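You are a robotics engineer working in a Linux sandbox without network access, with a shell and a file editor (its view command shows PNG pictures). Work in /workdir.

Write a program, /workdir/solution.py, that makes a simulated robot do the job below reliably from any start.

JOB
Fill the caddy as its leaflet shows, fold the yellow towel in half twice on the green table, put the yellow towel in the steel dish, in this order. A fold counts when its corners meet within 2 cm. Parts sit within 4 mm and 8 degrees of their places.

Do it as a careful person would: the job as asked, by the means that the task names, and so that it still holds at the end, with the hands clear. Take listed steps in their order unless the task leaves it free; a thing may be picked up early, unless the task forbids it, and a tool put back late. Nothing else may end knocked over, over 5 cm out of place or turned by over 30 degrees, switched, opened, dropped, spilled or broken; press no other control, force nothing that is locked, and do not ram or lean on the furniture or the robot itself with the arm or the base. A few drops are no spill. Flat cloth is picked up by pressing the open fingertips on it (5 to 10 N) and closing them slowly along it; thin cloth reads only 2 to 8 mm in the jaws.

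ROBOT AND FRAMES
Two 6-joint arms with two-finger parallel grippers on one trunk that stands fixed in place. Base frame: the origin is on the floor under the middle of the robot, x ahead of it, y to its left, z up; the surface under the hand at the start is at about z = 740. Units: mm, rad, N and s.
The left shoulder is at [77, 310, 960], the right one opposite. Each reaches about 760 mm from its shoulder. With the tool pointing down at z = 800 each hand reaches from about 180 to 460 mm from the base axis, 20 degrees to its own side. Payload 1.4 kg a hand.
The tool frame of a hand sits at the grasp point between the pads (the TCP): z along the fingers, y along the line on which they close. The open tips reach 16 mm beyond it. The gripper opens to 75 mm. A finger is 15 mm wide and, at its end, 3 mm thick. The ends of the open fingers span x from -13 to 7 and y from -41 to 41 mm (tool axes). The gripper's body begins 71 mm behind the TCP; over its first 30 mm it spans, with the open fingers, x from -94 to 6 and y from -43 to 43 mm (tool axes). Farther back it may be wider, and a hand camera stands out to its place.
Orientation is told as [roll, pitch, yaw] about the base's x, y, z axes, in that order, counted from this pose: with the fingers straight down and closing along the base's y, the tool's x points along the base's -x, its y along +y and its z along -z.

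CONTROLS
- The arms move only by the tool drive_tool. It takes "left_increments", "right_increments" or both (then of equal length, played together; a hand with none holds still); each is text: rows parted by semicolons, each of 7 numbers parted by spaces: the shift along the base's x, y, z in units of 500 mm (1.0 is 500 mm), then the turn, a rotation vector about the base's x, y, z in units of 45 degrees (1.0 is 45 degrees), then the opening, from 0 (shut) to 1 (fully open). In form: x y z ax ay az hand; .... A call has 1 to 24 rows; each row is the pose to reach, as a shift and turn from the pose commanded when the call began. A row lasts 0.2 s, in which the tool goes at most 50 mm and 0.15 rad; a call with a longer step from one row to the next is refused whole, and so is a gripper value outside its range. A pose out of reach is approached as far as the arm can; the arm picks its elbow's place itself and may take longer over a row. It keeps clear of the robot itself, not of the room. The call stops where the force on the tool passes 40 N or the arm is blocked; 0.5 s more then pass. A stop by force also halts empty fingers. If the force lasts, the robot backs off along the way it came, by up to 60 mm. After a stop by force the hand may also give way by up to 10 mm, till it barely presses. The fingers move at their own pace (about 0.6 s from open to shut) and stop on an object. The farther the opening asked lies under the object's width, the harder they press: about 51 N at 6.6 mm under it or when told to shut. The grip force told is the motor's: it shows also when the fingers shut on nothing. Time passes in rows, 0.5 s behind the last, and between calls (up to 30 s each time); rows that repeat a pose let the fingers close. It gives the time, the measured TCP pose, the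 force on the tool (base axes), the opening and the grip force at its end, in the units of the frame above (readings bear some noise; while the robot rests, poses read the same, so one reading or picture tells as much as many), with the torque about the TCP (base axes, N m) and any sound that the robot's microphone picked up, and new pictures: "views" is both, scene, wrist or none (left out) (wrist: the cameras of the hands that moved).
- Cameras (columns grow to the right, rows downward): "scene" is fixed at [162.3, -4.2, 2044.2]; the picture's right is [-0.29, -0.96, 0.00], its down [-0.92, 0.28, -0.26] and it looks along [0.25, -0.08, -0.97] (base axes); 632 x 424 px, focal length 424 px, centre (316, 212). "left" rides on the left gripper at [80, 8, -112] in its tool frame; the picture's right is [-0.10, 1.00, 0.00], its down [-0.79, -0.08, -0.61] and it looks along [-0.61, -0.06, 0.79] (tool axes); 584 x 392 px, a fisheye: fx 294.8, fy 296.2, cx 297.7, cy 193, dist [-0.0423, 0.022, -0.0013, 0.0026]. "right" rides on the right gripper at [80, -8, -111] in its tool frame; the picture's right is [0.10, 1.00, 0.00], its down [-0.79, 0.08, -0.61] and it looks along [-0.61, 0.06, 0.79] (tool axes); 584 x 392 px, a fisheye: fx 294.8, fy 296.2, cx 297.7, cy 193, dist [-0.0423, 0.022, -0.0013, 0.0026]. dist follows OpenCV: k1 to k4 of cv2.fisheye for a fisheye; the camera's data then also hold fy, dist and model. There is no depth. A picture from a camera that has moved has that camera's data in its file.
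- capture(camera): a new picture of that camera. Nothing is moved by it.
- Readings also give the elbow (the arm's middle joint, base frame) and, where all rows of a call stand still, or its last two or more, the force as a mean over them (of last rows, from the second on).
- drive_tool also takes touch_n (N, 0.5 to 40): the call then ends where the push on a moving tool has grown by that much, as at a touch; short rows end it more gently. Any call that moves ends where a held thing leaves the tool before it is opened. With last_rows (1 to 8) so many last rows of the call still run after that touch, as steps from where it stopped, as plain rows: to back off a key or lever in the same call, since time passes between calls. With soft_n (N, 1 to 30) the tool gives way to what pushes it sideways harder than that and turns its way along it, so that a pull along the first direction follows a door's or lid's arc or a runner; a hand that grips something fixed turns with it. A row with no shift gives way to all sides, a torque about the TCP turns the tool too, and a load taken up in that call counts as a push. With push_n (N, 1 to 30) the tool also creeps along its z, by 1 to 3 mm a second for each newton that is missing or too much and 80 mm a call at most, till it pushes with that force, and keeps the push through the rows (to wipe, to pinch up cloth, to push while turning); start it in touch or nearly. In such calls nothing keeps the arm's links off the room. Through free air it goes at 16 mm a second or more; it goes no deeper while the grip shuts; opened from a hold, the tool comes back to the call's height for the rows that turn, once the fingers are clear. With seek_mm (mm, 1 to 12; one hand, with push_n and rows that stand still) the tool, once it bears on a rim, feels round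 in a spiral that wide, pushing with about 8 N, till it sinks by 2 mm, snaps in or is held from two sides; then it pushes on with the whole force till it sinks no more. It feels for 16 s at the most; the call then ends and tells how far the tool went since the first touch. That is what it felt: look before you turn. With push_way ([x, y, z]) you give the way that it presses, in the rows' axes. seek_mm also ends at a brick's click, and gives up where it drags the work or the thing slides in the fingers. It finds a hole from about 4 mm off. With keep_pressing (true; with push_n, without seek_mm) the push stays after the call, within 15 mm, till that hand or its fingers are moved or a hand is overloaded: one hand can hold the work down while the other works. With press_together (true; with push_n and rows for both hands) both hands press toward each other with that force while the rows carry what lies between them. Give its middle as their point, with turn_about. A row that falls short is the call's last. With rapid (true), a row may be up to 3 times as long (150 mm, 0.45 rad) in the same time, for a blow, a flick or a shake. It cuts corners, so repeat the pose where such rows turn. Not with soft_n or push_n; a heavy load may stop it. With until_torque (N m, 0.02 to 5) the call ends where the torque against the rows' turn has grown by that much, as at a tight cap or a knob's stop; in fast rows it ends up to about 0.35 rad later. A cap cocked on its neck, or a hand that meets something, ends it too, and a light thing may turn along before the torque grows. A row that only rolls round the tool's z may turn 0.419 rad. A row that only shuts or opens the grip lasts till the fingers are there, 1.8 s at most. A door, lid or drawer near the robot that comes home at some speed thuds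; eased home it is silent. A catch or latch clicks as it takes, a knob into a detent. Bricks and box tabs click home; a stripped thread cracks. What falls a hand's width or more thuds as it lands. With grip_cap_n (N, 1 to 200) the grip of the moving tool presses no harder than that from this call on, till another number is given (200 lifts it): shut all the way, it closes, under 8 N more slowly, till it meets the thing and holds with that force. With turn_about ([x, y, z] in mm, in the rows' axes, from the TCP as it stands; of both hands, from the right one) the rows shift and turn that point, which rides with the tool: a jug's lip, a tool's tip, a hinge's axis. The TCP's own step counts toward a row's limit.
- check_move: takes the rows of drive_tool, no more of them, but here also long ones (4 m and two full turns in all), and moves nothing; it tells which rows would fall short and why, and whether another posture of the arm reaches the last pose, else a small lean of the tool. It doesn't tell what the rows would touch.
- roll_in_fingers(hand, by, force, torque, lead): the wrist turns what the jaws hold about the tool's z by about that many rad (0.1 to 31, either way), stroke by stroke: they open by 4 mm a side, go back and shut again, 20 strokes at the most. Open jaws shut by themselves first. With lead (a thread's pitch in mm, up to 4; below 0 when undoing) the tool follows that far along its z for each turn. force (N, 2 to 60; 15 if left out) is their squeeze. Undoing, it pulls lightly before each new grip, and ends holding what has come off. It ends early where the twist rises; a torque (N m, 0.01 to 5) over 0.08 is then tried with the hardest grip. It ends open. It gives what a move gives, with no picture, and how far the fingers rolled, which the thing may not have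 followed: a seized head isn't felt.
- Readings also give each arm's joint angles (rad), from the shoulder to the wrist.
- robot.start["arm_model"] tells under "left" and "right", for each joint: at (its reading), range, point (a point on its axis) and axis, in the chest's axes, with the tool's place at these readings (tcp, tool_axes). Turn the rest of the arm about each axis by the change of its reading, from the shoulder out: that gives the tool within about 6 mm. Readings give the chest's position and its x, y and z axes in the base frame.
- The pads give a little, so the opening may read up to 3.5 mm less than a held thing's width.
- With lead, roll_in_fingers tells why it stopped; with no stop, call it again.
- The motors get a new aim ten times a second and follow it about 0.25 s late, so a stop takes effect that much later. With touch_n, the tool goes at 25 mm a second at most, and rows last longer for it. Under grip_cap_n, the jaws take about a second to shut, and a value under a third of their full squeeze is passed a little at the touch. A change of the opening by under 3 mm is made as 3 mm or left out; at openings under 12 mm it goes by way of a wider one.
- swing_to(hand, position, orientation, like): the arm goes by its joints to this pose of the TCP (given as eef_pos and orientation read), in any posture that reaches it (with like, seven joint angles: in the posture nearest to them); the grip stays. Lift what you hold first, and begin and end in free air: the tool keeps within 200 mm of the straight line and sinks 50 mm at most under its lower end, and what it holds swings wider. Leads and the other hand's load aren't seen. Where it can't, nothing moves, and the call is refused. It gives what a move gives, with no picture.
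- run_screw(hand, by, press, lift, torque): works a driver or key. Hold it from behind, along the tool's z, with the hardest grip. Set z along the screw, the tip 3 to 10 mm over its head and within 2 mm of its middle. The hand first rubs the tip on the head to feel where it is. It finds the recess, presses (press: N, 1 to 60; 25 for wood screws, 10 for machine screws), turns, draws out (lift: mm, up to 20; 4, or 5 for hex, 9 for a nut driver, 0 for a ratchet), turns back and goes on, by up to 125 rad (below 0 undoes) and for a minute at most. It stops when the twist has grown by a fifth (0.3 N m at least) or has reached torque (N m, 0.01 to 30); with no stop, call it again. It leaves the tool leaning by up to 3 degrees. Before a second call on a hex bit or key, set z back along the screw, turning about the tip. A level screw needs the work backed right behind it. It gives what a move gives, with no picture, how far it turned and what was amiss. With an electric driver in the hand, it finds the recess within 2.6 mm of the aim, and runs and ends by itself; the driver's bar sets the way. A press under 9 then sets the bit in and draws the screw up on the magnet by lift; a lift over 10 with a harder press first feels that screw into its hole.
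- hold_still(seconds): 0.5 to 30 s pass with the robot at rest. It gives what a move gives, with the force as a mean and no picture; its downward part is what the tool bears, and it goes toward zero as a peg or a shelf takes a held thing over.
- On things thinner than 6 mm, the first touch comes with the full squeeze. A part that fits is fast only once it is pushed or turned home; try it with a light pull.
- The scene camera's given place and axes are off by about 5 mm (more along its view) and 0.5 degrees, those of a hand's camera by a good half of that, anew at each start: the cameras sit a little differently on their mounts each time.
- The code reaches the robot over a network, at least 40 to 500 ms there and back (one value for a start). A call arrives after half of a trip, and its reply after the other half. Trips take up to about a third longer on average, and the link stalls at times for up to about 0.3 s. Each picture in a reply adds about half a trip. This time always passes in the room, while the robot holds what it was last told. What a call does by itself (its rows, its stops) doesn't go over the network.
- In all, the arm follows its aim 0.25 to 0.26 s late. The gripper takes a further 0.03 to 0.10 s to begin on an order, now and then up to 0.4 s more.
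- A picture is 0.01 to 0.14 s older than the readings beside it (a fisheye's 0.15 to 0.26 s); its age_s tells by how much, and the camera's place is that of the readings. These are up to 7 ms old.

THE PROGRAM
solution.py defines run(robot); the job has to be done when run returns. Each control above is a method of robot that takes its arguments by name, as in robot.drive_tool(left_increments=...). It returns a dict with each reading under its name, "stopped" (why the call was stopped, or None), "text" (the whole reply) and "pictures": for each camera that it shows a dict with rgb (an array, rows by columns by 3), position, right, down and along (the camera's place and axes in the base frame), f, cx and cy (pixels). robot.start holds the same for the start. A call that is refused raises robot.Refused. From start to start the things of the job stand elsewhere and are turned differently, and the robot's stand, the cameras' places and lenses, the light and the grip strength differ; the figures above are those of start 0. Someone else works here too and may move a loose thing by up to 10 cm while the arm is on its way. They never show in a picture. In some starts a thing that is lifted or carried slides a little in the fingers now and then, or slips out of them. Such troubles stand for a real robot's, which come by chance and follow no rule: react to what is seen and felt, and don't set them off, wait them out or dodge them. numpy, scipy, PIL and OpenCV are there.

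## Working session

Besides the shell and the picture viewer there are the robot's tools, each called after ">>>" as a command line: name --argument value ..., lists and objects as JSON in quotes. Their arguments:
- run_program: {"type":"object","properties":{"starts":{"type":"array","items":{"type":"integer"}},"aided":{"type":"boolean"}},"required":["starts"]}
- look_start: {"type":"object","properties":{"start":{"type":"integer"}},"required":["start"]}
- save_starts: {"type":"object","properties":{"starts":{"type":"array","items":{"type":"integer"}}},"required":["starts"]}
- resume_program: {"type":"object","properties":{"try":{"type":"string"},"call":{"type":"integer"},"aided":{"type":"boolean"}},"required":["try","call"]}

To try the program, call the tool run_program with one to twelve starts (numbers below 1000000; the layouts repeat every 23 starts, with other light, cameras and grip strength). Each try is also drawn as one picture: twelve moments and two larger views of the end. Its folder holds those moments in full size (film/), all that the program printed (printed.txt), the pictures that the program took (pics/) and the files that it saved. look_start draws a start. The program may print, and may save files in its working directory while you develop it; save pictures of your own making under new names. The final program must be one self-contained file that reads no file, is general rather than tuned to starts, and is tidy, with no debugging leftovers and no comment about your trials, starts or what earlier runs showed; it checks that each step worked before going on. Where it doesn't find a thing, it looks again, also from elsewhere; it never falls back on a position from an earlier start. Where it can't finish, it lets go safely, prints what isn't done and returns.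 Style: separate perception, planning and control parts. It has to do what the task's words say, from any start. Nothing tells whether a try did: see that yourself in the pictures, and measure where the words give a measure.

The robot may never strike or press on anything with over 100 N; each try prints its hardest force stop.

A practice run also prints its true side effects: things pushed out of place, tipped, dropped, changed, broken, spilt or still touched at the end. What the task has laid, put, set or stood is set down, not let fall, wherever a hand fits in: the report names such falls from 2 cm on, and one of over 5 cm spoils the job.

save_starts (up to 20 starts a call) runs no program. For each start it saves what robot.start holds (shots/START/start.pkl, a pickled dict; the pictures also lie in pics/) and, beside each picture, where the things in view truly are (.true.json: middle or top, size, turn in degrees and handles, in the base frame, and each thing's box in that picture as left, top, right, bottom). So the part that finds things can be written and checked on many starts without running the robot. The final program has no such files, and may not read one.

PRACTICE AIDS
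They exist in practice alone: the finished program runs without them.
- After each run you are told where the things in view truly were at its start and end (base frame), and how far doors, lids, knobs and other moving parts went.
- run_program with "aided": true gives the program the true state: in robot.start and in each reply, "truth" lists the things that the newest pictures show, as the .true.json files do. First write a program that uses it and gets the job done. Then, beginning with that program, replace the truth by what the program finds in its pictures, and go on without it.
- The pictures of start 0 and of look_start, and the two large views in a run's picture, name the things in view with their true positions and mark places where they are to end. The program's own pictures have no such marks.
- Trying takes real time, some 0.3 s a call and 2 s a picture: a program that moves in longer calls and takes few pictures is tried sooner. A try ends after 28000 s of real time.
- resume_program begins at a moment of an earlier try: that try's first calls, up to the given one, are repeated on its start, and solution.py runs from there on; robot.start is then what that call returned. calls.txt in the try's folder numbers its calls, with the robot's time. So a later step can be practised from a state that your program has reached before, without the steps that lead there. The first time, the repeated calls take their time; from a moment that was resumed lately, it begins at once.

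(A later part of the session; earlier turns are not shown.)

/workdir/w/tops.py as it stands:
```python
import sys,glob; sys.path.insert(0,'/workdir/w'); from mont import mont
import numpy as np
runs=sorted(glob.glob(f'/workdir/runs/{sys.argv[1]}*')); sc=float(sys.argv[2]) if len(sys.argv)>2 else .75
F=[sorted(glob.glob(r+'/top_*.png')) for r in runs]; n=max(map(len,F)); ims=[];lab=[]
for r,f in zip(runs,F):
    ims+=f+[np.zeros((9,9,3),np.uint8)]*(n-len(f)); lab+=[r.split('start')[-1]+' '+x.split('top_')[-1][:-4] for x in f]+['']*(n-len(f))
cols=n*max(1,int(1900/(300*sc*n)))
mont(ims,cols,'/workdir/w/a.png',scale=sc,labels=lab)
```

View /workdir/w/a.png

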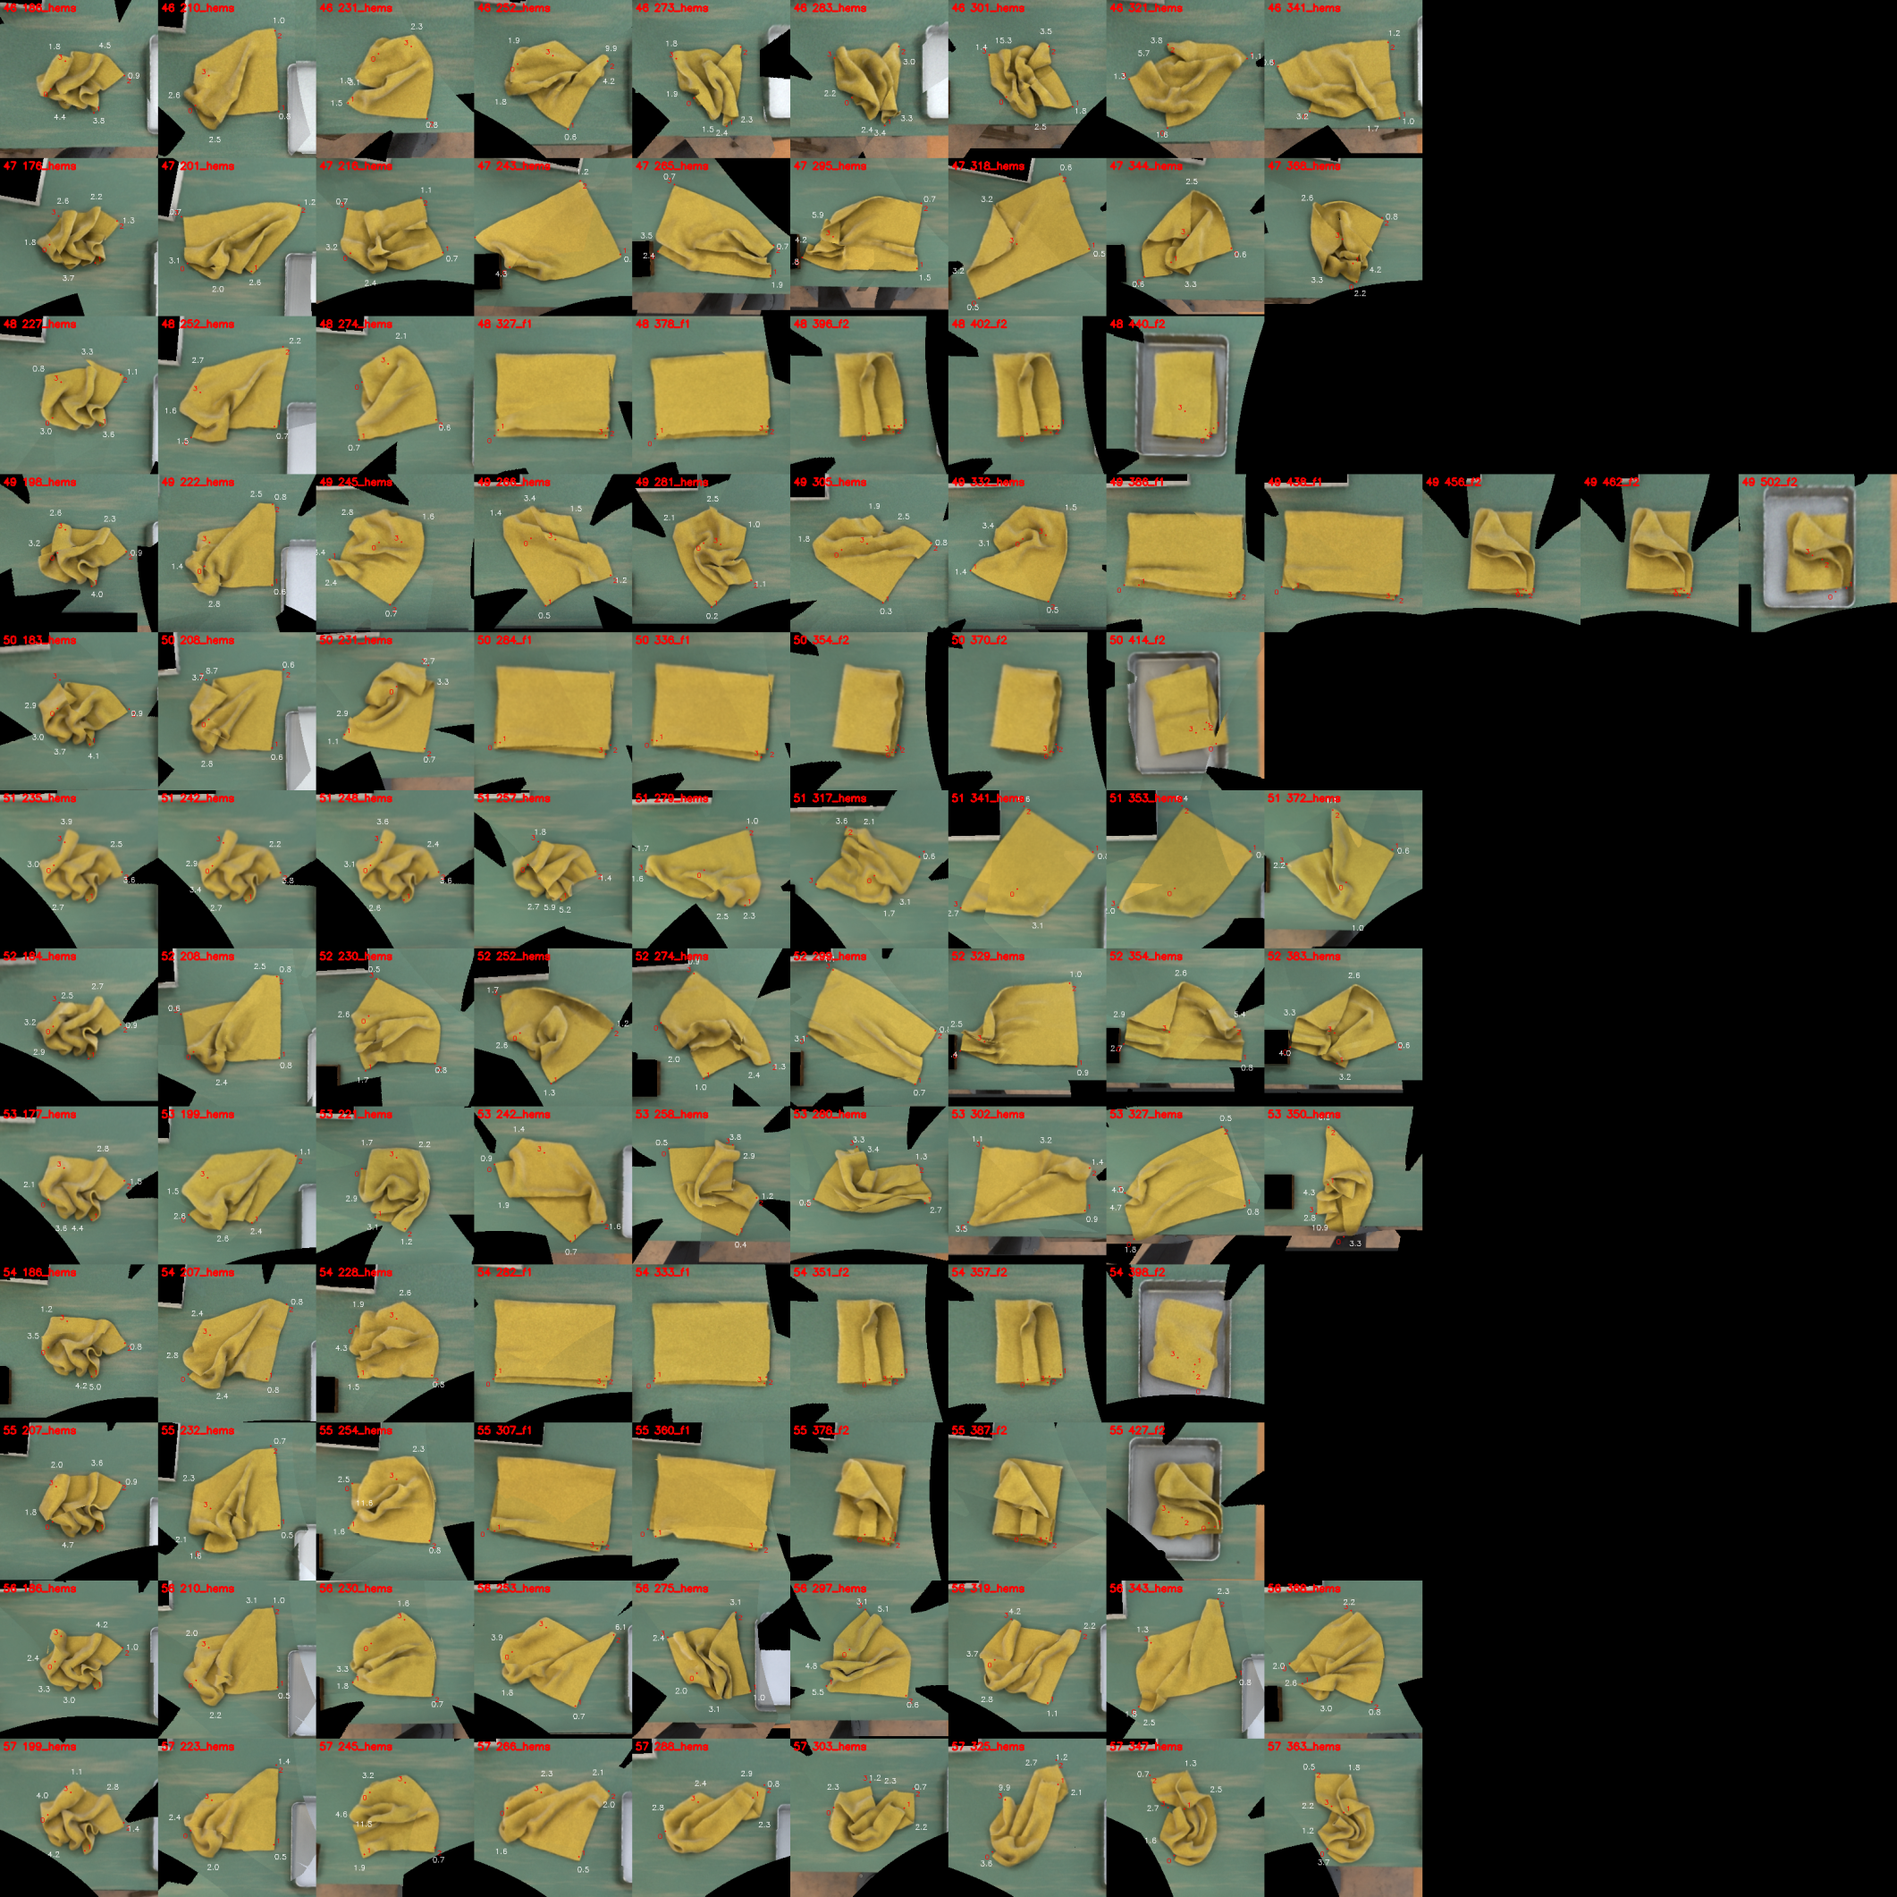

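```bash
cd /workdir; for r in 50 48 54; do echo == $r; grep -A200 'saved f1b' runs/022_start$r/dbg.txt | grep -v renew | cut -c1-200 | head -24; done; cat w/pics.py; grep -n "def flip" -A28 src_019/e_cloth.py; grep -n "def second_fold" -A40 src_019/*.py | cut -d- -f3- | head -90
```

```text
== 50
336 saved f1b
345 pinch right 52.0 11.0 tilt 5.74 width 8.3
349 low four [303,-187,743] [19,-15,2] [21,47,48] [11,28,51] max 62  tips [ 384. -155.  766.]
354 f2 four [303,-187,744] [18,-15,1] [0,-9,4] [5,-3,24] max 23 [ 404.1 -131.   743. ] [205.5 150.1] 4
354 saved f2
357 layers four [303,-187,744] [18,-15,1] [0,-9,4] [5,-3,24] max 23  tips
357     right top [5.  6.2 0. ] whole [-2.5 -2.   0. ] known [ 7.2 -7.7 -0. ] offset [7.5 8.2 0. ] miss [-4.5 -2.2  0. ]
363 slid right [-4.7 -1.7  0. ] [-0.5 -0.2 -0.9] at [0.8 0.8 3.9]
367 layers four [302,-188,744] [19,-15,2] [0,-8,4] [3,-4,23] max 24  tips
367     right top [3.  4.5 0. ] whole [-3. -3.  0.] known [ 7.1 -7.6 -0. ] offset [6.  7.5 0. ] miss [-3.  -1.5  0. ]
370 f2 four [302,-188,744] [19,-15,2] [0,-8,4] [3,-4,23] max 24 [ 403.1 -133.   743. ] [205.1 148.7] 4
370 saved f2b
377 dish [ 391.2 -529.4  755. ] [ 387.7 -532.5  755. ]
386 pinch right 48.0 8.0 tilt 14.4 width 7.0
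389 spine four [303,-185,744] [18,-15,2] [-1,-9,4] [3,-3,24] max 23  tips [406. -91. 757.]
393 lifted four [342,-174,743] [18,-3,0] [24,49,0] [9,4,32] max 55  tips [ 397. -155.  896.]
398 over four [356,-600,747] [-10,23,0] [17,-3,1] [-16,-37,29] max 60  tips [ 392. -610.  898.]
402 laid four [356,-596,746] [-10,20,1] [16,-5,2] [-39,-34,26] max 62  tips [ 387. -502.  790.]
414 f2 four [353,-603,746] [16,-4,1] [-10,21,1] [-36,-28,38] max 57 [ 396.7 -555.   750. ] [192.5 158.1] 11
== 48
378 saved f1b
387 pinch right 52.0 11.0 tilt 0.03 width 7.7
391 low four [304,-174,743] [15,-4,6] [-2,61,21] [10,48,32] max 67  tips [ 380. -137.  765.]
396 f2 four [304,-174,743] [14,-4,5] [16,-20,8] [-3,59,24] max 81 [ 395.5 -119.4  743. ] [200.2 152.4] 11
396 saved f2
399 layers four [304,-174,743] [14,-4,5] [16,-20,8] [-3,59,24] max 81  tips
399     right top [ 3.5 48.   0. ] whole [12.  -3.2  0. ] known [4.  4.8 0. ] offset [-0.5 51.2  0. ] miss [  3.5 -45.2   0. ]
402 f2 four [304,-174,743] [14,-4,5] [16,-20,8] [-3,59,24] max 81 [ 395.7 -119.5  743. ] [200.6 151.8] 11
402 saved f2b
408 dish [ 386.9 -394.4  755. ] [ 382.  -390.9  755. ]
416 pinch right 48.0 8.0 tilt 14.45 width 8.6
419 spine four [302,-168,743] [14,-4,5] [16,-21,7] [-2,59,24] max 82  tips [393. -79. 757.]
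423 lifted four [350,-99,765] [-5,-47,1] [2,-29,6] [-21,-38,24] max 47  tips [ 395. -145.  900.]
427 over four [344,-417,766] [-10,-53,1] [-1,-34,6] [-23,-41,23] max 54  tips [ 377. -468.  901.]
431 laid four [315,-466,747] [-5,22,0] [40,72,0] [-18,17,13] max 82  tips [ 382. -359.  791.]
440 f2 four [313,-467,747] [-3,20,0] [42,71,0] [-17,16,12] max 82 [ 396.1 -399.8  750. ] [209.1 147.9] 7
== 54
333 saved f1b
342 pinch right 52.0 11.0 tilt 2.89 width 7.4
346 low four [310,-171,743] [15,-5,5] [10,59,22] [19,56,31] max 64  tips [ 392. -142.  767.]
351 f2 four [329,-202,743] [-19,31,0] [-4,26,5] [-12,80,21] max 81 [ 406.3 -123.5  743. ] [202.2 153.4] 12
351 saved f2
354 layers four [329,-202,743] [-19,31,0] [-4,26,5] [-12,80,21] max 81  tips
354     right top [ 8.5 41.5  0. ] whole [ 16.2 -10.    0. ] known [5.5 2.3 0. ] offset [ 0.  51.5  0. ] miss [  3.  -45.5   0. ]
357 f2 four [329,-202,743] [-19,31,0] [-4,26,5] [-12,80,21] max 81 [ 406.5 -123.8  743. ] [202.5 153.1] 12
357 saved f2b
364 dish [ 340.2 -491.5  755. ] [ 337.9 -487.7  755. ]
373 pinch right 36.0 8.0 tilt 19.39 width 6.4
376 spine four [329,-195,743] [-19,35,0] [-5,29,5] [-10,80,26] max 81  tips [411. -72. 760.]
380 lifted four [348,-154,758] [30,61,16] [24,32,22] [-3,-5,31] max 74  tips [ 409. -149.  914.]
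385 over four [291,-563,763] [19,54,14] [11,25,19] [-17,-14,27] max 77  tips [ 336. -568.  914.]
389 laid four [274,-517,747] [35,37,1] [20,-5,2] [-31,-28,10] max 93  tips [ 341. -444.  793.]
398 f2 four [306,-477,747] [-35,-38,0] [-17,-42,1] [-71,-63,12] max 95 [ 340.2 -495.9  750. ] [195.3 149.6] 6
import sys,glob; sys.path.insert(0,'/workdir/src'); sys.path.insert(0,'/workdir/w')
import dev,cv2; from mont import mont
# usage: pics.py run[,run..] from to [cols] [scale] [cams]
runs=sys.argv[1].split(','); a,b=int(sys.argv[2]),int(sys.argv[3]); cols=int(sys.argv[4]) if len(sys.argv)>4 else 4; sc=float(sys.argv[5]) if len(sys.argv)>5 else .75
cams=sys.argv[6] if len(sys.argv)>6 else 'slr'
ims=[];lab=[]
for run in runs:
  for n,name,kw,r in dev.load(f'/workdir/runs/{run}/log.pkl',False):
    if a<=n<=b:
        for c,p in r['pictures'].items():
            if c[0] in cams: ims.append(cv2.imdecode(p['rgb'],1)[...,::-1].copy()); lab.append(f'{run[-7:]} {n}{c[0]}')
mont(ims,cols,'/workdir/w/a.png',scale=sc,labels=lab); print(len(ims))
```

```bash
cd /workdir; python w/pics.py 022_start50 346 404 4 0.8 r; cp w/a.png w/b.png; ls src_019; grep -n "V1\|variant\|def fold2\|def second" src_019/*.py | head -20
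```

```text
12
__pycache__
a_geom.py
b_calib.py
c_things.py
d_scene.py
d_towel.py
dev.py
e_cloth.py
e_space.py
e_transfer.py
f_rig.py
g_moves.py
h_caddy.py
i_towel.py
m0.py
x0.py
x1.py
x2.py
src_019/x2.py:38:    def fold2(s,V,F,a,b):
```

View /workdir/w/b.png

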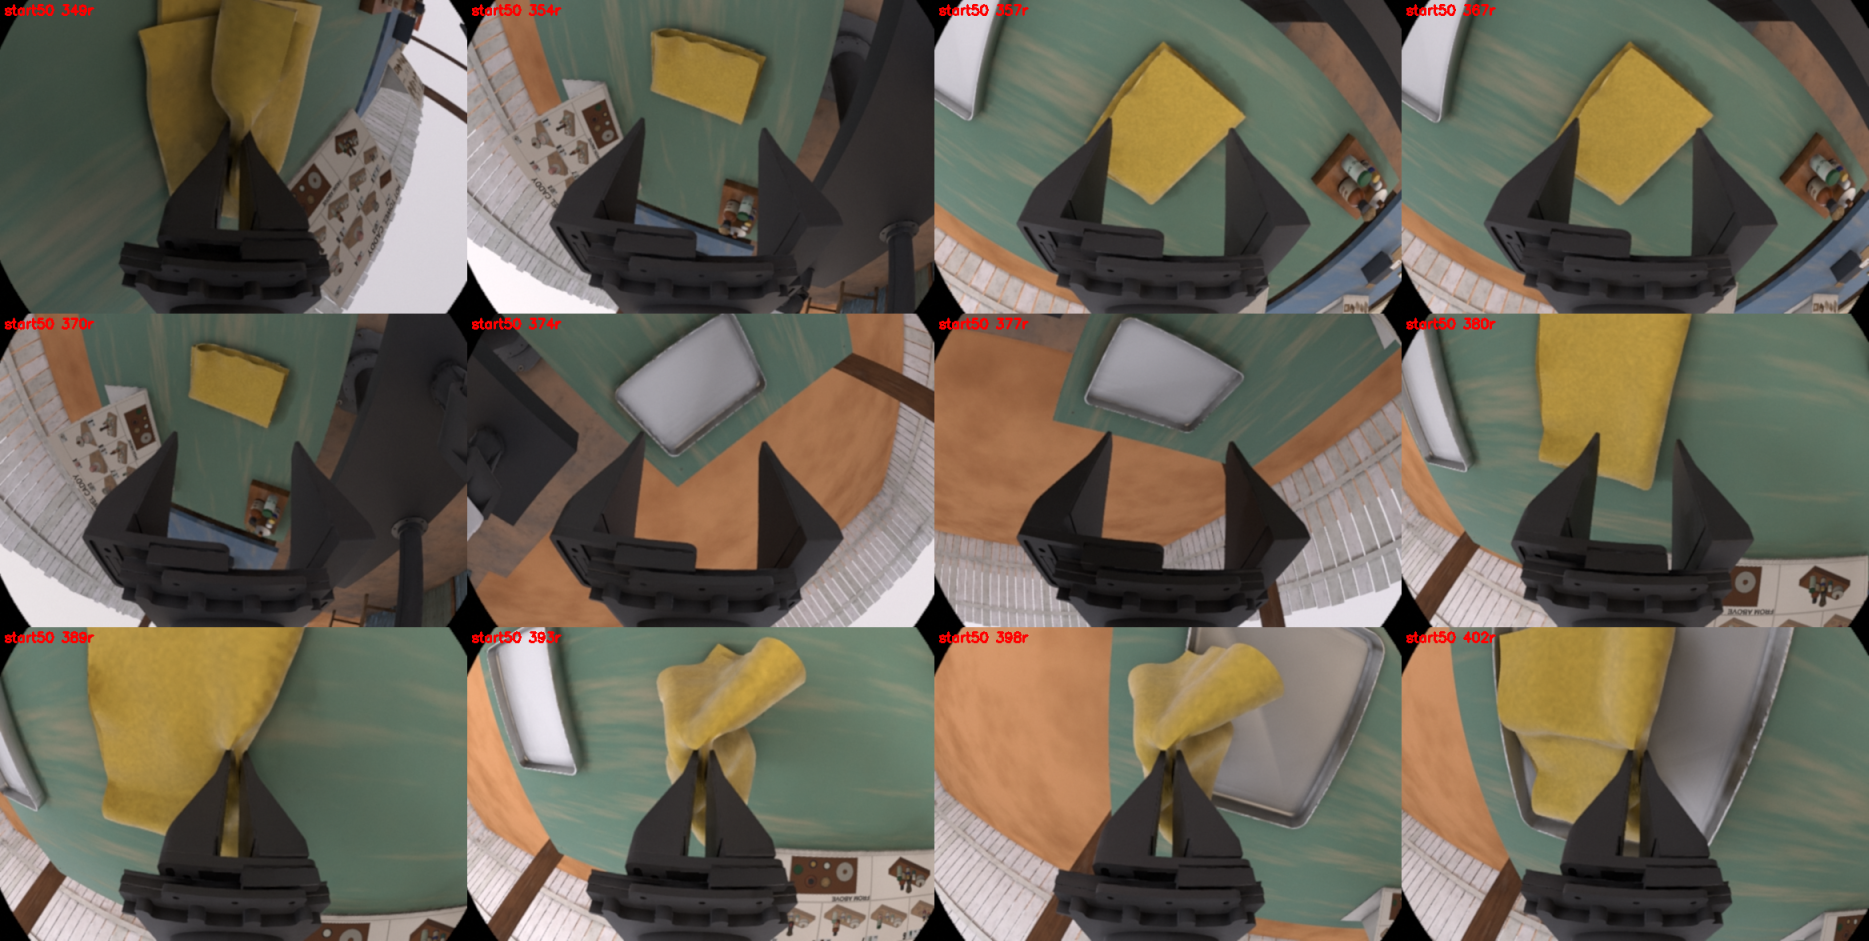

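```bash
cd /workdir; sed -n 20,110p src_019/x2.py; for r in runs/019_start*; do grep -h -i "V1\|fold2\|f2\|dish\|carr" $r/printed.txt | cut -c1-200 | head -5; done
```

```text
        s.operator.park('left'); mid=at_height(s.rig.robot.truth['yellow towel']['centre'],743); M=s.map_towel(mid,size,cell=1.5)
        (cx,cy),(a,b),ang=cv2.minAreaRect(M.outline[:,:2].astype(np.float32)); ang=math.radians(ang)
        while ang>math.pi/4: ang-=math.pi/2; a,b=b,a
        while ang<-math.pi/4: ang+=math.pi/2; a,b=b,a
        F=Pose((cx,cy,CLOTH_Z),rot_z(ang)); s.log_map(M,tag,F.p,round(a),round(b),round(ang*57)); return F,a,b
    def grab(s,p,yaw,opening,force,still=0,tilt=0):
        P=s.planner.hand_at('right',p,yaw,tilt,45.); s.operator.go('right',P.shifted(70*UP),opening,ignore=('towel',)); v=s.operator.look('right'); P=v.slack@P
        w=s.gather('right',P,opening,force,still); s.holds['right']=Hold(opening,-still); return P,w,v.slack
    def watch(s,p):
        P=s.planner.hand_at('left',at_height(p,880),-math.pi/2+.3,lean=True)
        if P is None: return
        try: s.operator.go('left',Pose(P.p,hand_axes(-math.pi/2+.3,.75)),75.)
        except Trouble as e: note('nowatch',e)
    def shot(s,tag): s.rig.picture('left'); s.rig.picture('right'); c=tow(s.operator,tag); note('   tips',s.rig.hand('right').to_world(19*UP),s.rig.arms['right'].width)
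    def slip_off(s,lower,opening):
        """open with the lower finger still"""
        a=s.rig.arms['right']; y=s.rig.hand('right').R[:,1]; sh=np.linspace(0,1,6)[1:]; d=opening-a.width
        s.rig.drive({'right':[a.aim.shifted(-lower*k*d/2*y) for k in sh]},{'right':list(a.width+sh*d)})
    def fold2(s,V,F,a,b):
        rig=s.rig; yaw=bearing(F.R[:,0]); m=-a/2+(85 if V!=4 else 95); s.watch(F.to_world((0,b/2+200,0)))
        W=lambda y,h:F.to_world((m,y,h)); H=lambda y,h,lean=0,tilt=0:tip_pose(W(y,h),hand_axes(yaw,tilt,lean))
        def R(y,h): return s.planner.hand_at('right',W(y,h),yaw,lean=True)
        if V==1:
            op=52; dep=op+6; y0=b/2-dep; P,w,sl=s.grab(W(y0+op/2,2),yaw,op,11,-1); F=sl@F; y1=-b/2+dep; t=tilt_of(P)
            rig.move('right',H(y0-10,35,.1,t),H(y0-45,70,.3,t),H(-15,80,.55,t),step=18); s.shot('mid')
            rig.move('right',H(y1+25,55,.8,t),H(y1,22,.85,t),step=15); s.shot('low'); s.slip_off(-1,70); s.shot('open')
            h=rig.hand('right'); rig.move('right',h.shifted(-45*F.R[:,1]+3*UP),h.shifted(-80*F.R[:,1]+20*UP),h.shifted(-85*F.R[:,1]+70*UP),step=12)
        if V==3:
            op=56; dep=op+6; y0=-b/2+dep; P,w,sl=s.grab(W(y0-op/2,2),yaw,op,11,1); F=sl@F; drop=278-dep
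            rig.move('right',R(y0+30,100),R(y0+10,200),R(-b/2-10,drop+35),step=25,rest=3); s.shot('hang'); y=-b/2
            rig.move('right',R(y-5,drop+5),R(y+35,drop-20),R(y+90,drop-65),R(y+175,drop-135),step=18); s.shot('apex')
            rig.move('right',R(y+120,75),R(y+dep+15,45),step=15); s.shot('low'); c=np.array(rig.robot.truth['yellow towel']['own_corners']); e=min(F.to_local(c),key=lambda q:q[2]); note('lower',e,m)
            m=e[0]+85; s.leave({'right':s.planner.hand_at('right',W(e[1]+dep-4,10),yaw,0,45.)},6)
        if V==4:
            op=60; P,w,sl=s.grab(W(0,2),yaw,op,12); F=sl@F; t=tilt_of(P)
            rig.move('right',H(0,80,0,t),H(0,135,0,t),step=15,rest=3); s.shot('hang')
            rig.move('right',H(10,130,.45,t),H(-15,95,.7,t),H(-60,55,.85,t),H(-105,24,.85,t),step=14); s.shot('low'); s.slip_off(-1,45); s.shot('open')
            h=rig.hand('right'); rig.move('right',h.shifted(-45*F.R[:,1]+3*UP),h.shifted(-60*F.R[:,1]+60*UP),step=12)
        s.holds={}; s.shot('done')
    def carry(s,force,F,a,b):
        rig=s.rig; yaw=bearing(F.R[:,0]); s.watch(F.to_world((0,b/2+230,0)))
        P,w,sl=s.grab(F.to_world((-10,0,10)),yaw,75,force); rig.move('right',s.planner.hand_at('right',F.to_world((-10,0,130)),yaw,lean=True),step=15,rest=3); s.shot('lift')
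        d=s.scene.things['dish'].pose.p-(10,0,0); rig.move('right',s.planner.hand_at('right',at_height(d,873),0,lean=True),step=25,rest=2)
        rig.move('right',s.planner.hand_at('right',at_height(d,790),0,0,45.),step=15); s.leave({'right':s.planner.hand_at('right',at_height(d,758),0,0,45.)},8); s.rect('dish',80)
def main(robot,V,force):
    robot=dev.Recorder(robot); op=Operator(robot); op.survey(); work=CaddyWork(op); note('lost',op.scene.lost,'V',V,force)
    ok=work.fill(); print('filled',ok,robot.n,'V',V,force)
    if not ok: return
    T=Dev(op); site,y=T.planner.site(); home=op.calibration.caddy.p[1]
    if y>home: print('slid',work.slide_to(y))
    save(op,'caddy')
    try:
        for k in range(2):
            if T.first_fold(site,*T.free_hem(site)): break
        else: return print('no fold')
        F=T.rect('f1'); save(op,'f1',F); T.fold2(V,*F); F=T.rect('f2',80); save(op,'f2',F); T.carry(force,*F)
    except Trouble as e: print('TROUBLE',e,robot.n); note('TROUBLE',e)
f2 206 149 -3 e10 [ 12. -15.  -9.] e23 [21. -7.  4.] max 22.0 call 328
f2 218 143 0 e10 [-52. -17.  -6.] e23 [-10.  12.   0.] max 55.0 call 350
f2 189 278 -7 e10 [   6. -119.    7.] e23 [ 40. 110.   5.] max 275.0 call 267
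f2 242 172 -4 e10 [10. -8.  0.] e23 [ 52. -24.  19.] max 65.0 call 247
f2 200 157 1 e10 [24. -6. 10.] e23 [ 26. -32.   4.] max 96.0 call 397
```

```bash
cd /workdir; python w/tops.py 019 0.6; for r in 48 49 50 54 55; do echo == $r; grep -A200 'saved caddy' runs/022_start$r/dbg.txt | grep -v renew | grep -B14 "saved f1$" | cut -c1-220; done
```

```text
== 48
278 sight left (array([-0.5, -3.1,  0.2]), 0.5289432158678237)
284 pinch left 40.0 6.0 tilt 0.0 width 4.8
288 sight right (array([-10.8,  11.4,  -0. ]), 0.6224106077943858)
293 pinch right 40.0 6.0 tilt 11.4 width 4.3
298 hang pairs [243,90,794][12,-32,333] [276,-176,782][-3,-21,350]  tips [ 263.   53. 1144.] [ 265. -184. 1144.]
302 apex pairs [322,94,743][211,-25,123] [316,-181,743][233,-12,133]  tips [543.  54. 881.] [ 546. -183.  882.]
306 lower left (array([319.8,  88.5, 743.2]), 0.47392627237334983, array([ 6.8, -7.4,  0. ]))
307 lower right (array([ 307.5, -182.6,  743.1]), 0.7139053438898499, array([ 7.5,  6.6, -0. ]))
307 near pairs [322,94,743][55,-23,41] [316,-181,743][73,-16,49]  tips [386.  54. 796.] [ 386. -184.  798.]
310 lower left (array([320.4,  89.3, 742.9]), 0.5965613514732787, array([ 6.7, -7.4,  0. ]))
311 lower right (array([ 307.7, -182. ,  743. ]), 0.7457314855059319, array([ 7.4,  6.7, -0. ]))
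311 before pairs [322,94,743][42,-10,22] [316,-181,743][50,-2,30]  tips [375.  69. 776.] [ 364. -169.  779.]
320 left pairs [311,92,743][14,-9,8] [311,-182,743][19,-4,5]  tips
327 f1 pairs [311,92,743][14,-9,8] [311,-182,743][19,-4,5] [410.  -51.6 743. ] [202.  279.8] 6
327 saved f1
== 49
336 sight left (array([ 0.2, -2.9,  0. ]), 0.7365077185507698)
342 pinch left 40.0 6.0 tilt 0.0 width 3.5
346 sight right (array([0.2, 9.2, 0. ]), 0.551763591904881)
352 pinch right 40.0 6.0 tilt 11.4 width 2.9
357 hang pairs [283,18,795][-34,-22,335] [271,-233,775][-8,-21,359]  tips [ 263.  -10. 1144.] [ 264. -237. 1143.]
361 apex pairs [344,27,743][179,-28,121] [325,-242,746][220,-14,134]  tips [540.  -8. 878.] [ 549. -239.  883.]
365 lower left (array([343.4,  24.9, 743. ]), 0.5485714892741437, array([ 7. , -7.1,  0. ]))
366 lower right (array([ 323.8, -242.8,  743. ]), 0.48911578768646646, array([7.8, 6.3, 0. ]))
366 near pairs [344,27,743][26,-23,47] [325,-242,746][61,-16,50]  tips [389.  -7. 795.] [ 389. -239.  800.]
369 lower left (array([344.8,  25.9, 743. ]), 0.6350043684140828, array([ 7. , -7.1,  0. ]))
370 lower right (array([ 323.7, -241.9,  743. ]), 0.6826985410310682, array([7.8, 6.2, 0. ]))
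370 before pairs [344,28,743][36,-19,33] [325,-242,746][55,-9,34]  tips [400.  -2. 781.] [ 385. -233.  783.]
379 left pairs [354,35,743][0,-36,7] [321,-238,747][17,-11,1]  tips
386 f1 pairs [354,35,743][0,-36,7] [321,-238,747][17,-11,1] [ 432.  -114.8  743. ] [193.6 284.9] 10
386 saved f1
== 50
235 sight left (array([-2.5, -3.4,  0. ]), 0.7540068349068555)
240 pinch left 40.0 6.0 tilt 0.0 width 3.8
244 sight right (array([ 0.4,  5.2, -0. ]), 0.7559537606857862)
250 pinch right 40.0 6.0 tilt 11.4 width 2.6
255 hang pairs [284,70,801][-12,-19,315] [264,-190,774][9,-22,359]  tips [ 263.   43. 1140.] [ 262. -189. 1142.]
259 apex pairs [356,73,743][192,-21,113] [321,-199,743][234,-17,135]  tips [543.  42. 878.] [ 547. -188.  881.]
263 lower left (array([339.7,  75.7, 743.3]), 0.5348436040986754, array([ 6.4, -7.7,  0. ]))
264 lower right (array([ 310.5, -193.3,  743. ]), 0.5268374237562276, array([ 7.7,  6.4, -0. ]))
264 near pairs [356,73,743][36,-15,37] [322,-200,743][74,-16,53]  tips [389.  43. 794.] [ 388. -189.  799.]
267 lower left (array([340.2,  77.4, 742.9]), 0.5793517988923539, array([ 6.4, -7.6,  0. ]))
268 lower right (array([ 310.9, -194. ,  743. ]), 0.6809291460243432, array([ 7.7,  6.4, -0. ]))
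268 before pairs [356,73,743][44,-12,24] [322,-200,743][54,-10,34]  tips [396.  46. 781.] [ 370. -184.  779.]
277 left pairs [343,74,743][-1,-11,7] [314,-198,743][22,-13,4]  tips
284 f1 pairs [343,74,743][-1,-11,7] [314,-198,743][22,-13,4] [419.  -69.4 743. ] [202.3 284.2] 5
284 saved f1
== 54
232 sight left (array([ 1.9, -1.7, -0.4]), 1.049222970956854)
238 pinch left 40.0 6.0 tilt 0.0 width 2.6
242 sight right (array([-12.5,  17. ,   0.1]), 0.6923291356380831)
248 pinch right 40.0 6.0 tilt 11.4 width 2.7
253 hang pairs [300,85,791][-31,-17,330] [274,-187,780][-3,-14,355]  tips [ 264.   49. 1143.] [ 263. -190. 1143.]
257 apex pairs [343,92,743][200,-19,121] [328,-184,743][226,-16,134]  tips [541.  50. 882.] [ 549. -189.  881.]
261 lower left (array([334.7,  88.9, 742.8]), 0.49495639087681964, array([ 6.7, -7.4, -0. ]))
262 lower right (array([ 317.7, -184.5,  743. ]), 0.951434152149835, array([ 7.5,  6.6, -0. ]))
262 near pairs [343,92,743][42,-18,42] [328,-184,743][66,-17,51]  tips [387.  49. 797.] [ 388. -188.  797.]
265 lower left (array([336. ,  89.8, 743. ]), 0.6503650163052052, array([ 6.7, -7.4, -0. ]))
266 lower right (array([ 318.6, -183.9,  743. ]), 0.9888081408839139, array([ 7.5,  6.7, -0. ]))
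266 before pairs [343,92,743][44,-2,23] [328,-184,743][55,0,36]  tips [390.  67. 777.] [ 379. -171.  782.]
275 left pairs [337,91,743][10,-5,7] [322,-181,743][21,-6,5]  tips
282 f1 pairs [337,91,743][10,-5,7] [322,-181,743][21,-6,5] [423.2 -58.  743. ] [200.8 288.1] 5
282 saved f1
== 55
258 sight left (array([-0.3, -2.5, -0. ]), 1.5838261952067418)
263 pinch left 40.0 6.0 tilt 0.0 width 3.4
267 sight right (array([-2.9,  4.1,  0. ]), 0.5852523867343761)
273 pinch right 40.0 6.0 tilt 11.4 width 2.9
278 hang pairs [236,66,799][26,-26,320] [278,-181,776][-8,-23,356]  tips [ 264.   35. 1142.] [ 264. -188. 1143.]
282 apex pairs [372,81,743][167,-28,115] [328,-184,743][222,-15,136]  tips [541.  38. 880.] [ 547. -187.  884.]
286 lower left (array([367.5,  77.9, 742.9]), 0.9971393294030699, array([ 6.1, -7.9, -0. ]))
287 lower right (array([ 320.2, -184.4,  743.1]), 0.47892857074839146, array([ 8.4,  5.5, -0. ]))
287 near pairs [372,81,743][12,-25,34] [328,-184,743][67,-20,50]  tips [389.  39. 797.] [ 390. -189.  798.]
290 lower left (array([369.5,  78.6, 743.1]), 1.0106279878518414, array([ 6.1, -8. ,  0. ]))
291 lower right (array([ 320.4, -185. ,  743.1]), 0.7082557822764681, array([8.3, 5.5, 0. ]))
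291 before pairs [373,82,743][33,-17,25] [328,-184,743][54,-11,34]  tips [419.  44. 780.] [ 380. -180.  782.]
300 left pairs [372,89,743][-4,-17,8] [325,-181,743][16,-14,4]  tips
307 f1 pairs [372,89,743][-4,-17,8] [325,-181,743][16,-14,4] [440.6 -70.5 743. ] [197.4 289.9] 7
307 saved f1
```

```bash
cd /workdir; cat src/e_space.py; sed -n 60,175p src/a_geom.py
```

```text
from d_scene import *  # build: drop

# ======================================================================================
# Planning: free space, routes and viewpoints
# ======================================================================================
FULL_OPENING = 75.0
TIP_REACH = 19.0
ROW_STEP, ROW_TURN = 45.0, 0.13


def other(side):
    return SIDES[1 - SIDES.index(side)]


def straight(start, end, step=ROW_STEP, turn=ROW_TURN):
    """Poses along a straight line, at most `step` mm and `turn` rad apart."""
    twist = start.twist_to(end)
    count = max(1, math.ceil(max(np.linalg.norm(twist[:3]) / step, np.linalg.norm(twist[3:]) / turn) - 1e-6))
    return [start.nudged(twist * (k + 1) / count) for k in range(count)]


@functools.lru_cache(maxsize=None)
def hand_balls(side, opening):
    """The hand as balls (x, y, z, radius) in its tool frame."""
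    balls = []
    for sign in (1.0, -1.0):
        for z in (TIP_REACH - 2, 8.0, 0.0, -8.0, -16.0, -24.0, -32.0, -42.0, -54.0):
            thick, far = finger_thickness(z), finger_far_edge(z)
            for share in np.linspace(0.0, 1.0, 2 + int((6.0 - far) / 12)):
                x = 5.0 + share * (far - 4.0)
                balls.append((x, sign * (opening / 2 + 1.0 + thick * (1.0 - 0.6 * share) - 2.0), z, 2.0))
                balls.append((x, sign * (opening / 2 + 2.0), z, 2.0))
    balls += [(x, y, -72.0, 13.0) for x in np.linspace(-88, -5, 6) for y in np.linspace(-38, 38, 6)]
    balls += [(-44.0, 0.0, z, 33.0) for z in (-105.0, -135.0, -165.0)]
    across = 8.0 if side == "left" else -8.0
    balls += [(x, across, -122.0, 7.0) for x in np.linspace(-5, 65, 6)] + [(88.0, across, -121.0, 22.0)]
    return np.array(balls)


def tip_pose(point, axes):
    """The hand with these axes whose fingertips reach down to `point`."""
    tips = axes @ np.array([0.0, 0.0, TIP_REACH])
    lowest = tips[2] - 6.5 * abs(axes[2, 0])
    return Pose(np.asarray(point, float) - (tips[0], tips[1], lowest), axes)


class Space:
    """What the arms must keep clear of, and ways for them that do."""

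    def __init__(self, scene):
        self.scene, self.calibration = scene, scene.calibration
        self.kinematics = {side: errors.kinematics for side, errors in self.calibration.errors.items()}
        post = Shape((0, 0), (68, 0, "black"), (68, 300, "black"), (0, 300, "black"))
        self.body = [PLATE, Block.box(Pose((-60.0, 0.0, 1300.0), np.eye(3)), (60.0, 60.0, 600.0))]
        self.body += [Solid.standing(post, self.kinematics[side].base) for side in SIDES]
        self.arms = {}

    def reaches(self, side, pose, least=0.04):
        kinematics = self.kinematics[side]
        margin = kinematics.margin(pose)
        if margin < least - 0.1 or margin > least + 0.25:
            return margin > least
        return kinematics.margin(self.calibration.reading_for(side, pose)) > least

    def balls(self, side, pose, opening, load=None):
        """The hand, what it holds (balls in the tool frame), the wrist and the forearm as balls."""
        hand = hand_balls(side, round(opening))
        hand = hand if load is None else np.vstack([hand, load])
        kinematics = self.kinematics[side]
        joints = kinematics.chain(kinematics.inverse(pose)[0])[1]
        links = [joints[3] + share * (joints[2] - joints[3]) for share in np.linspace(0.0, 0.8, 5)]
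        links += [joints[4], (joints[3] + joints[4]) / 2]
        return np.vstack([np.column_stack([pose.to_world(hand[:, :3]), hand[:, 3]]),
                          np.column_stack([links, np.full(len(links), 38.0)])])

    def note_arm(self, side, pose, opening):
        self.arms[side] = self.balls(side, pose, opening)

    @staticmethod
    def gap(first, second):
        """The least distance between two sets of balls."""
        return float(np.min(distance.cdist(first[:, :3], second[:, :3]) - first[:, 3:] - second[:, 3]))

    def clearance(self, side, pose, opening, load=None, ignore=()):
        """The least distance from the arm to the things, the robot's body and (unless ignored) the other arm."""
        balls = self.balls(side, pose, opening, load)
        gaps = [min(thing.gap(balls) for thing in self.body)]
        if gaps[0] < 35.0:
            as_read = self.balls(side, self.calibration.reading_for(side, pose), opening)
            gaps.append(min(thing.gap(as_read) for thing in self.body) - 6.0)
        gaps += [thing.gap(balls) for name, thing in self.scene.things.items() if name not in ignore]
        bulky = balls[balls[:, 3] > 5.0]
        gaps.append(np.min(bulky[:, 2] - bulky[:, 3]) - TABLE_Z)
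        if other(side) in self.arms and "arm" not in ignore:
            gaps.append(self.gap(balls, self.arms[other(side)]) - 10.0)
        return float(min(gaps))

    def lifted(self, side, pose, z):
        """The pose at another height, drawn back toward the shoulder as far as reach demands."""
        back = -heading(self.kinematics[side].azimuth(pose.p))
        for retreat in np.arange(0.0, 200.0, 12.0):
            trial = Pose(at_height(pose.p + retreat * back, z), pose.R)
            if self.reaches(side, trial, 0.07):
                return trial
        return None

    def sweep(self, side, start, end):
        """Poses on the way that the joints take from one pose to another, with the height kept even."""
        kinematics = self.kinematics[side]
        first, last = kinematics.inverse(start)[0], kinematics.inverse(end)[0]
        count = max(len(straight(start, end)), math.ceil(np.abs(last - first)[0] * 550 / ROW_STEP),
                    math.ceil(np.abs(last - first)[3:].max() / ROW_TURN * 0.8))
        poses = []
        for share in np.arange(1, count) / count:
            pose = kinematics.forward(first + share * (last - first))
            level = Pose(at_height(pose.p, start.p[2] + share * (end.p[2] - start.p[2])), pose.R)
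            poses.append(level if kinematics.margin(level) > 0.16 else pose)
        return poses + [end]

    def route(self, side, start, goal, opening, load=None, ignore=(), margin=18.0):
        """True poses that lead from start to goal, as low as the things between them allow; None if none do."""
        ends = [self.clearance(side, pose, opening, load, ignore) for pose in (start, goal)]
        best = (-np.inf, None)
        low, high = sorted((start.p[2], goal.p[2]))
        for z in [None] + [z for z in np.arange(low + 30.0, max(high, 1000.0) + 31.0, 35.0)]:
            first, last = (pose if z is None or pose.p[2] >= z else self.lifted(side, pose, z)
                           for pose in (start, goal))
            if first is None or last is None:
                continue
            way = (straight(start, first) if first is not start else []) + self.sweep(side, first, last)
            way += straight(last, goal) if last is not goal else []
            slack = np.inf
            for before, after in zip([start] + way, way):
                for pose in (before.toward(after, 0.5), after):
                    need = min(margin, *(end - 1.0 + 0.15 * np.linalg.norm((pose.p - place.p)[:2])
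                                         for end, place in zip(ends, (start, goal))))
                    slack = min(slack, self.clearance(side, pose, opening, load, ignore) - need)
                if slack < best[0]:
                    break
            if slack > best[0] and all(self.reaches(side, pose, 0.0) for pose in way):
                best = (slack, way)
            if best[0] >= 0.0:
                break
        return best[1] if best[0] > -0.5 * margin else None

    def viewpoint(self, side, points, heights, near=None, avoid=(), turns=(0.0, 0.5, -0.5, 1.1, -1.1, 1.6, -1.6)):
        """The hand pose whose camera shows most of the points, seen steeply; None if there is none."""
        mount, kinematics = self.calibration.mounts[side], self.kinematics[side]
        middle = points.mean(axis=0)
        azimuth = kinematics.azimuth(middle)
        trials = []
        for turn, tilt, height, aim in itertools.product(turns, (-0.15, 0.0, 0.2, 0.4, 0.6, 0.8), heights,
                                                         (0.15, 0.3, 0.45)):
            axes = rot_z(azimuth) @ rot((0.0, -tilt, 0.0)) @ rot_z(turn) @ FINGERS_DOWN
            sight = axes @ np.array([-math.sin(aim), 0.0, math.cos(aim)])
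            eye = middle + sight * height / sight[2]
            pose = Pose(eye - axes @ mount.p, axes)
            if sight[2] > -0.4 or kinematics.margin(pose) < 0.05 or np.linalg.norm((pose.p - kinematics.base)[:2]) < 200.0:
                continue
            local = (points - eye) @ axes
            ahead, across = np.arctan2(-local[:, 0], local[:, 2]), np.arctan2(local[:, 1], local[:, 2])
            shown = (ahead > 0.05) & (ahead < 0.52) & (np.abs(across) < 0.8)
            steep = (eye - points)[:, 2] / np.linalg.norm(eye - points, axis=1)
            score = np.mean(shown * steep) - 0.02 * abs(turn) - 0.05 * abs(aim - 0.3)
            score -= 0.0 if near is None else 1e-4 * np.linalg.norm(pose.p - near.p)
            score -= sum(0.5 for seen in avoid if np.linalg.norm(seen - eye) < 70.0)
            trials.append((score, pose))
        for score, pose in sorted(trials, key=lambda trial: -trial[0]):
            if self.reaches(side, pose, 0.12) and self.clearance(side, pose, FULL_OPENING) > 25.0:
                return pose
        return None

def hand_axes(yaw, tilt=0.0, lean=0.0):
    """Tool axes: fingers down, camera looking along `yaw`, tips tilted that way and leant to its left."""
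    return rot_z(yaw) @ rot((lean, 0.0, 0.0)) @ rot((0.0, -tilt, 0.0)) @ FINGERS_DOWN


class Pose:
    """A rigid placement: position p (mm) and axes R (as columns)."""

    def __init__(self, p, R):
        self.p = np.array(p, float)
        self.R = np.array(R, float)

    def __matmul__(self, other):
        return Pose(self.p + self.R @ other.p, self.R @ other.R)

    def inverse(self):
        return Pose(-self.R.T @ self.p, self.R.T)

    def to_world(self, points):
        return np.asarray(points, float) @ self.R.T + self.p

    def to_local(self, points):
        return (np.asarray(points, float) - self.p) @ self.R

    def shifted(self, shift):
        return Pose(self.p + np.asarray(shift, float), self.R)

    def nudged(self, twist):
        """Shifted by twist[:3] and turned about its own origin by twist[3:], both in world axes."""
        return Pose(self.p + twist[:3], rot(twist[3:6]) @ self.R)

    def twist_to(self, other):
        return np.concatenate([other.p - self.p, rotvec(other.R @ self.R.T)])

    def toward(self, other, share):
        return self.nudged(self.twist_to(other) * share)


class Kinematics:
    """Forward and inverse kinematics of one arm, built from the robot's own arm model."""

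    MOVING = (0, 1, 3, 4, 5, 6)
    SQUARE = np.array([0.0, 0.0, math.pi / 2, math.pi / 2, math.pi / 2, 0.0])

    def __init__(self, model, chest):
        pick = list(self.MOVING)
        self.limits = np.array(model["range"], float)[pick]
        self.zero = np.array(model["at"], float)[pick]
        self.axes = np.array([unit(a) for a in np.array(model["axis"], float)[pick]])
        self.points = np.array(model["point"], float)[pick] + chest
        self.tool = Pose(np.array(model["tcp"]) + chest,
                         Rotation.from_matrix(np.array(model["tool_axes"]).T).as_matrix())
        self.tool, self.points, self.axes = self.chain(self.SQUARE)
        self.axes = np.round(self.axes)
        self.tool.R = FINGERS_DOWN.copy()
        self.zero = self.SQUARE
        self.base = self.points[0]
        self.upper = (self.points[2] - self.points[1])[[0, 2]]
        self.fore = (self.points[3] - self.points[2])[[0, 2]]
        self.drop = self.points[3][2] - self.points[4][2]
        self.wrist_in_tool = self.tool.to_local(at_height(self.points[5], self.points[4][2]))

    def chain(self, q):
        """The tool's pose, with a point on each joint's axis and that axis."""
        R, p = np.eye(3), np.zeros(3)
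        points, axes = [], []
        for axis, point, turn in zip(self.axes, self.points, np.asarray(q) - self.zero):
            points.append(R @ point + p)
            axes.append(R @ axis)
            step = rot(axis * turn)
            p = p + R @ (point - step @ point)
            R = R @ step
        return Pose(R @ self.tool.p + p, R @ self.tool.R), np.array(points), np.array(axes)

    def forward(self, q):
        return self.chain(q)[0]

    def inverse(self, pose):
        """Elbow-up joint angles and their least margin to any limit (negative: out of reach)."""
        wrist = pose.to_world(self.wrist_in_tool)
        azimuth = bearing(wrist - self.base)
        R = rot_z(-azimuth) @ pose.R
        z = R[:, 2]
        side = math.asin(min(1.0, max(-1.0, z[1])))
        pitch = math.atan2(-z[0], -z[2])
        rest = (rot((0.0, pitch, 0.0)) @ rot((side, 0.0, 0.0))).T @ R @ FINGERS_DOWN.T
        roll = math.atan2(rest[1, 0], rest[0, 0])
        out = math.hypot(*(wrist - self.base)[:2]) - (self.points[1][0] - self.base[0])
        u = out + self.drop * math.sin(pitch)
        v = wrist[2] - self.points[1][2] + self.drop * math.cos(pitch)
        a, b, c = math.hypot(*self.upper), math.hypot(*self.fore), math.hypot(u, v)
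        stretch = (a + b - 6.0 - c) / 60.0
        c = min(max(c, abs(a - b) + 1.0), a + b - 1e-6)
        inner = math.acos((a * a + c * c - b * b) / (2 * a * c))
        bend = math.pi - math.acos((a * a + b * b - c * c) / (2 * a * b))
        shoulder = math.atan2(u, v) - inner - math.atan2(*self.upper)
        elbow = bend - (math.atan2(*self.fore) - math.atan2(*self.upper))
        q = self.SQUARE + np.array([azimuth * self.axes[0][2], shoulder, elbow, pitch - shoulder - elbow,
                                    side * self.axes[4][0], roll * self.axes[5][2]])
        return q, min(stretch, float(np.min(q - self.limits[:, 0])), float(np.min(self.limits[:, 1] - q)))

    def margin(self, pose):
        return self.inverse(pose)[1]

    def azimuth(self, point):
        return bearing(np.asarray(point)[:2] - self.base[:2])


class Camera:
    """A pinhole or fisheye camera; the axes of its pose are the picture's right, down and along."""

    def __init__(self, picture, pose=None):
        self.picture = picture
        axes = np.array([picture["right"], picture["down"], picture["along"]], float).T
        self.pose = pose or Pose(picture["position"], Rotation.from_matrix(axes).as_matrix())
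```

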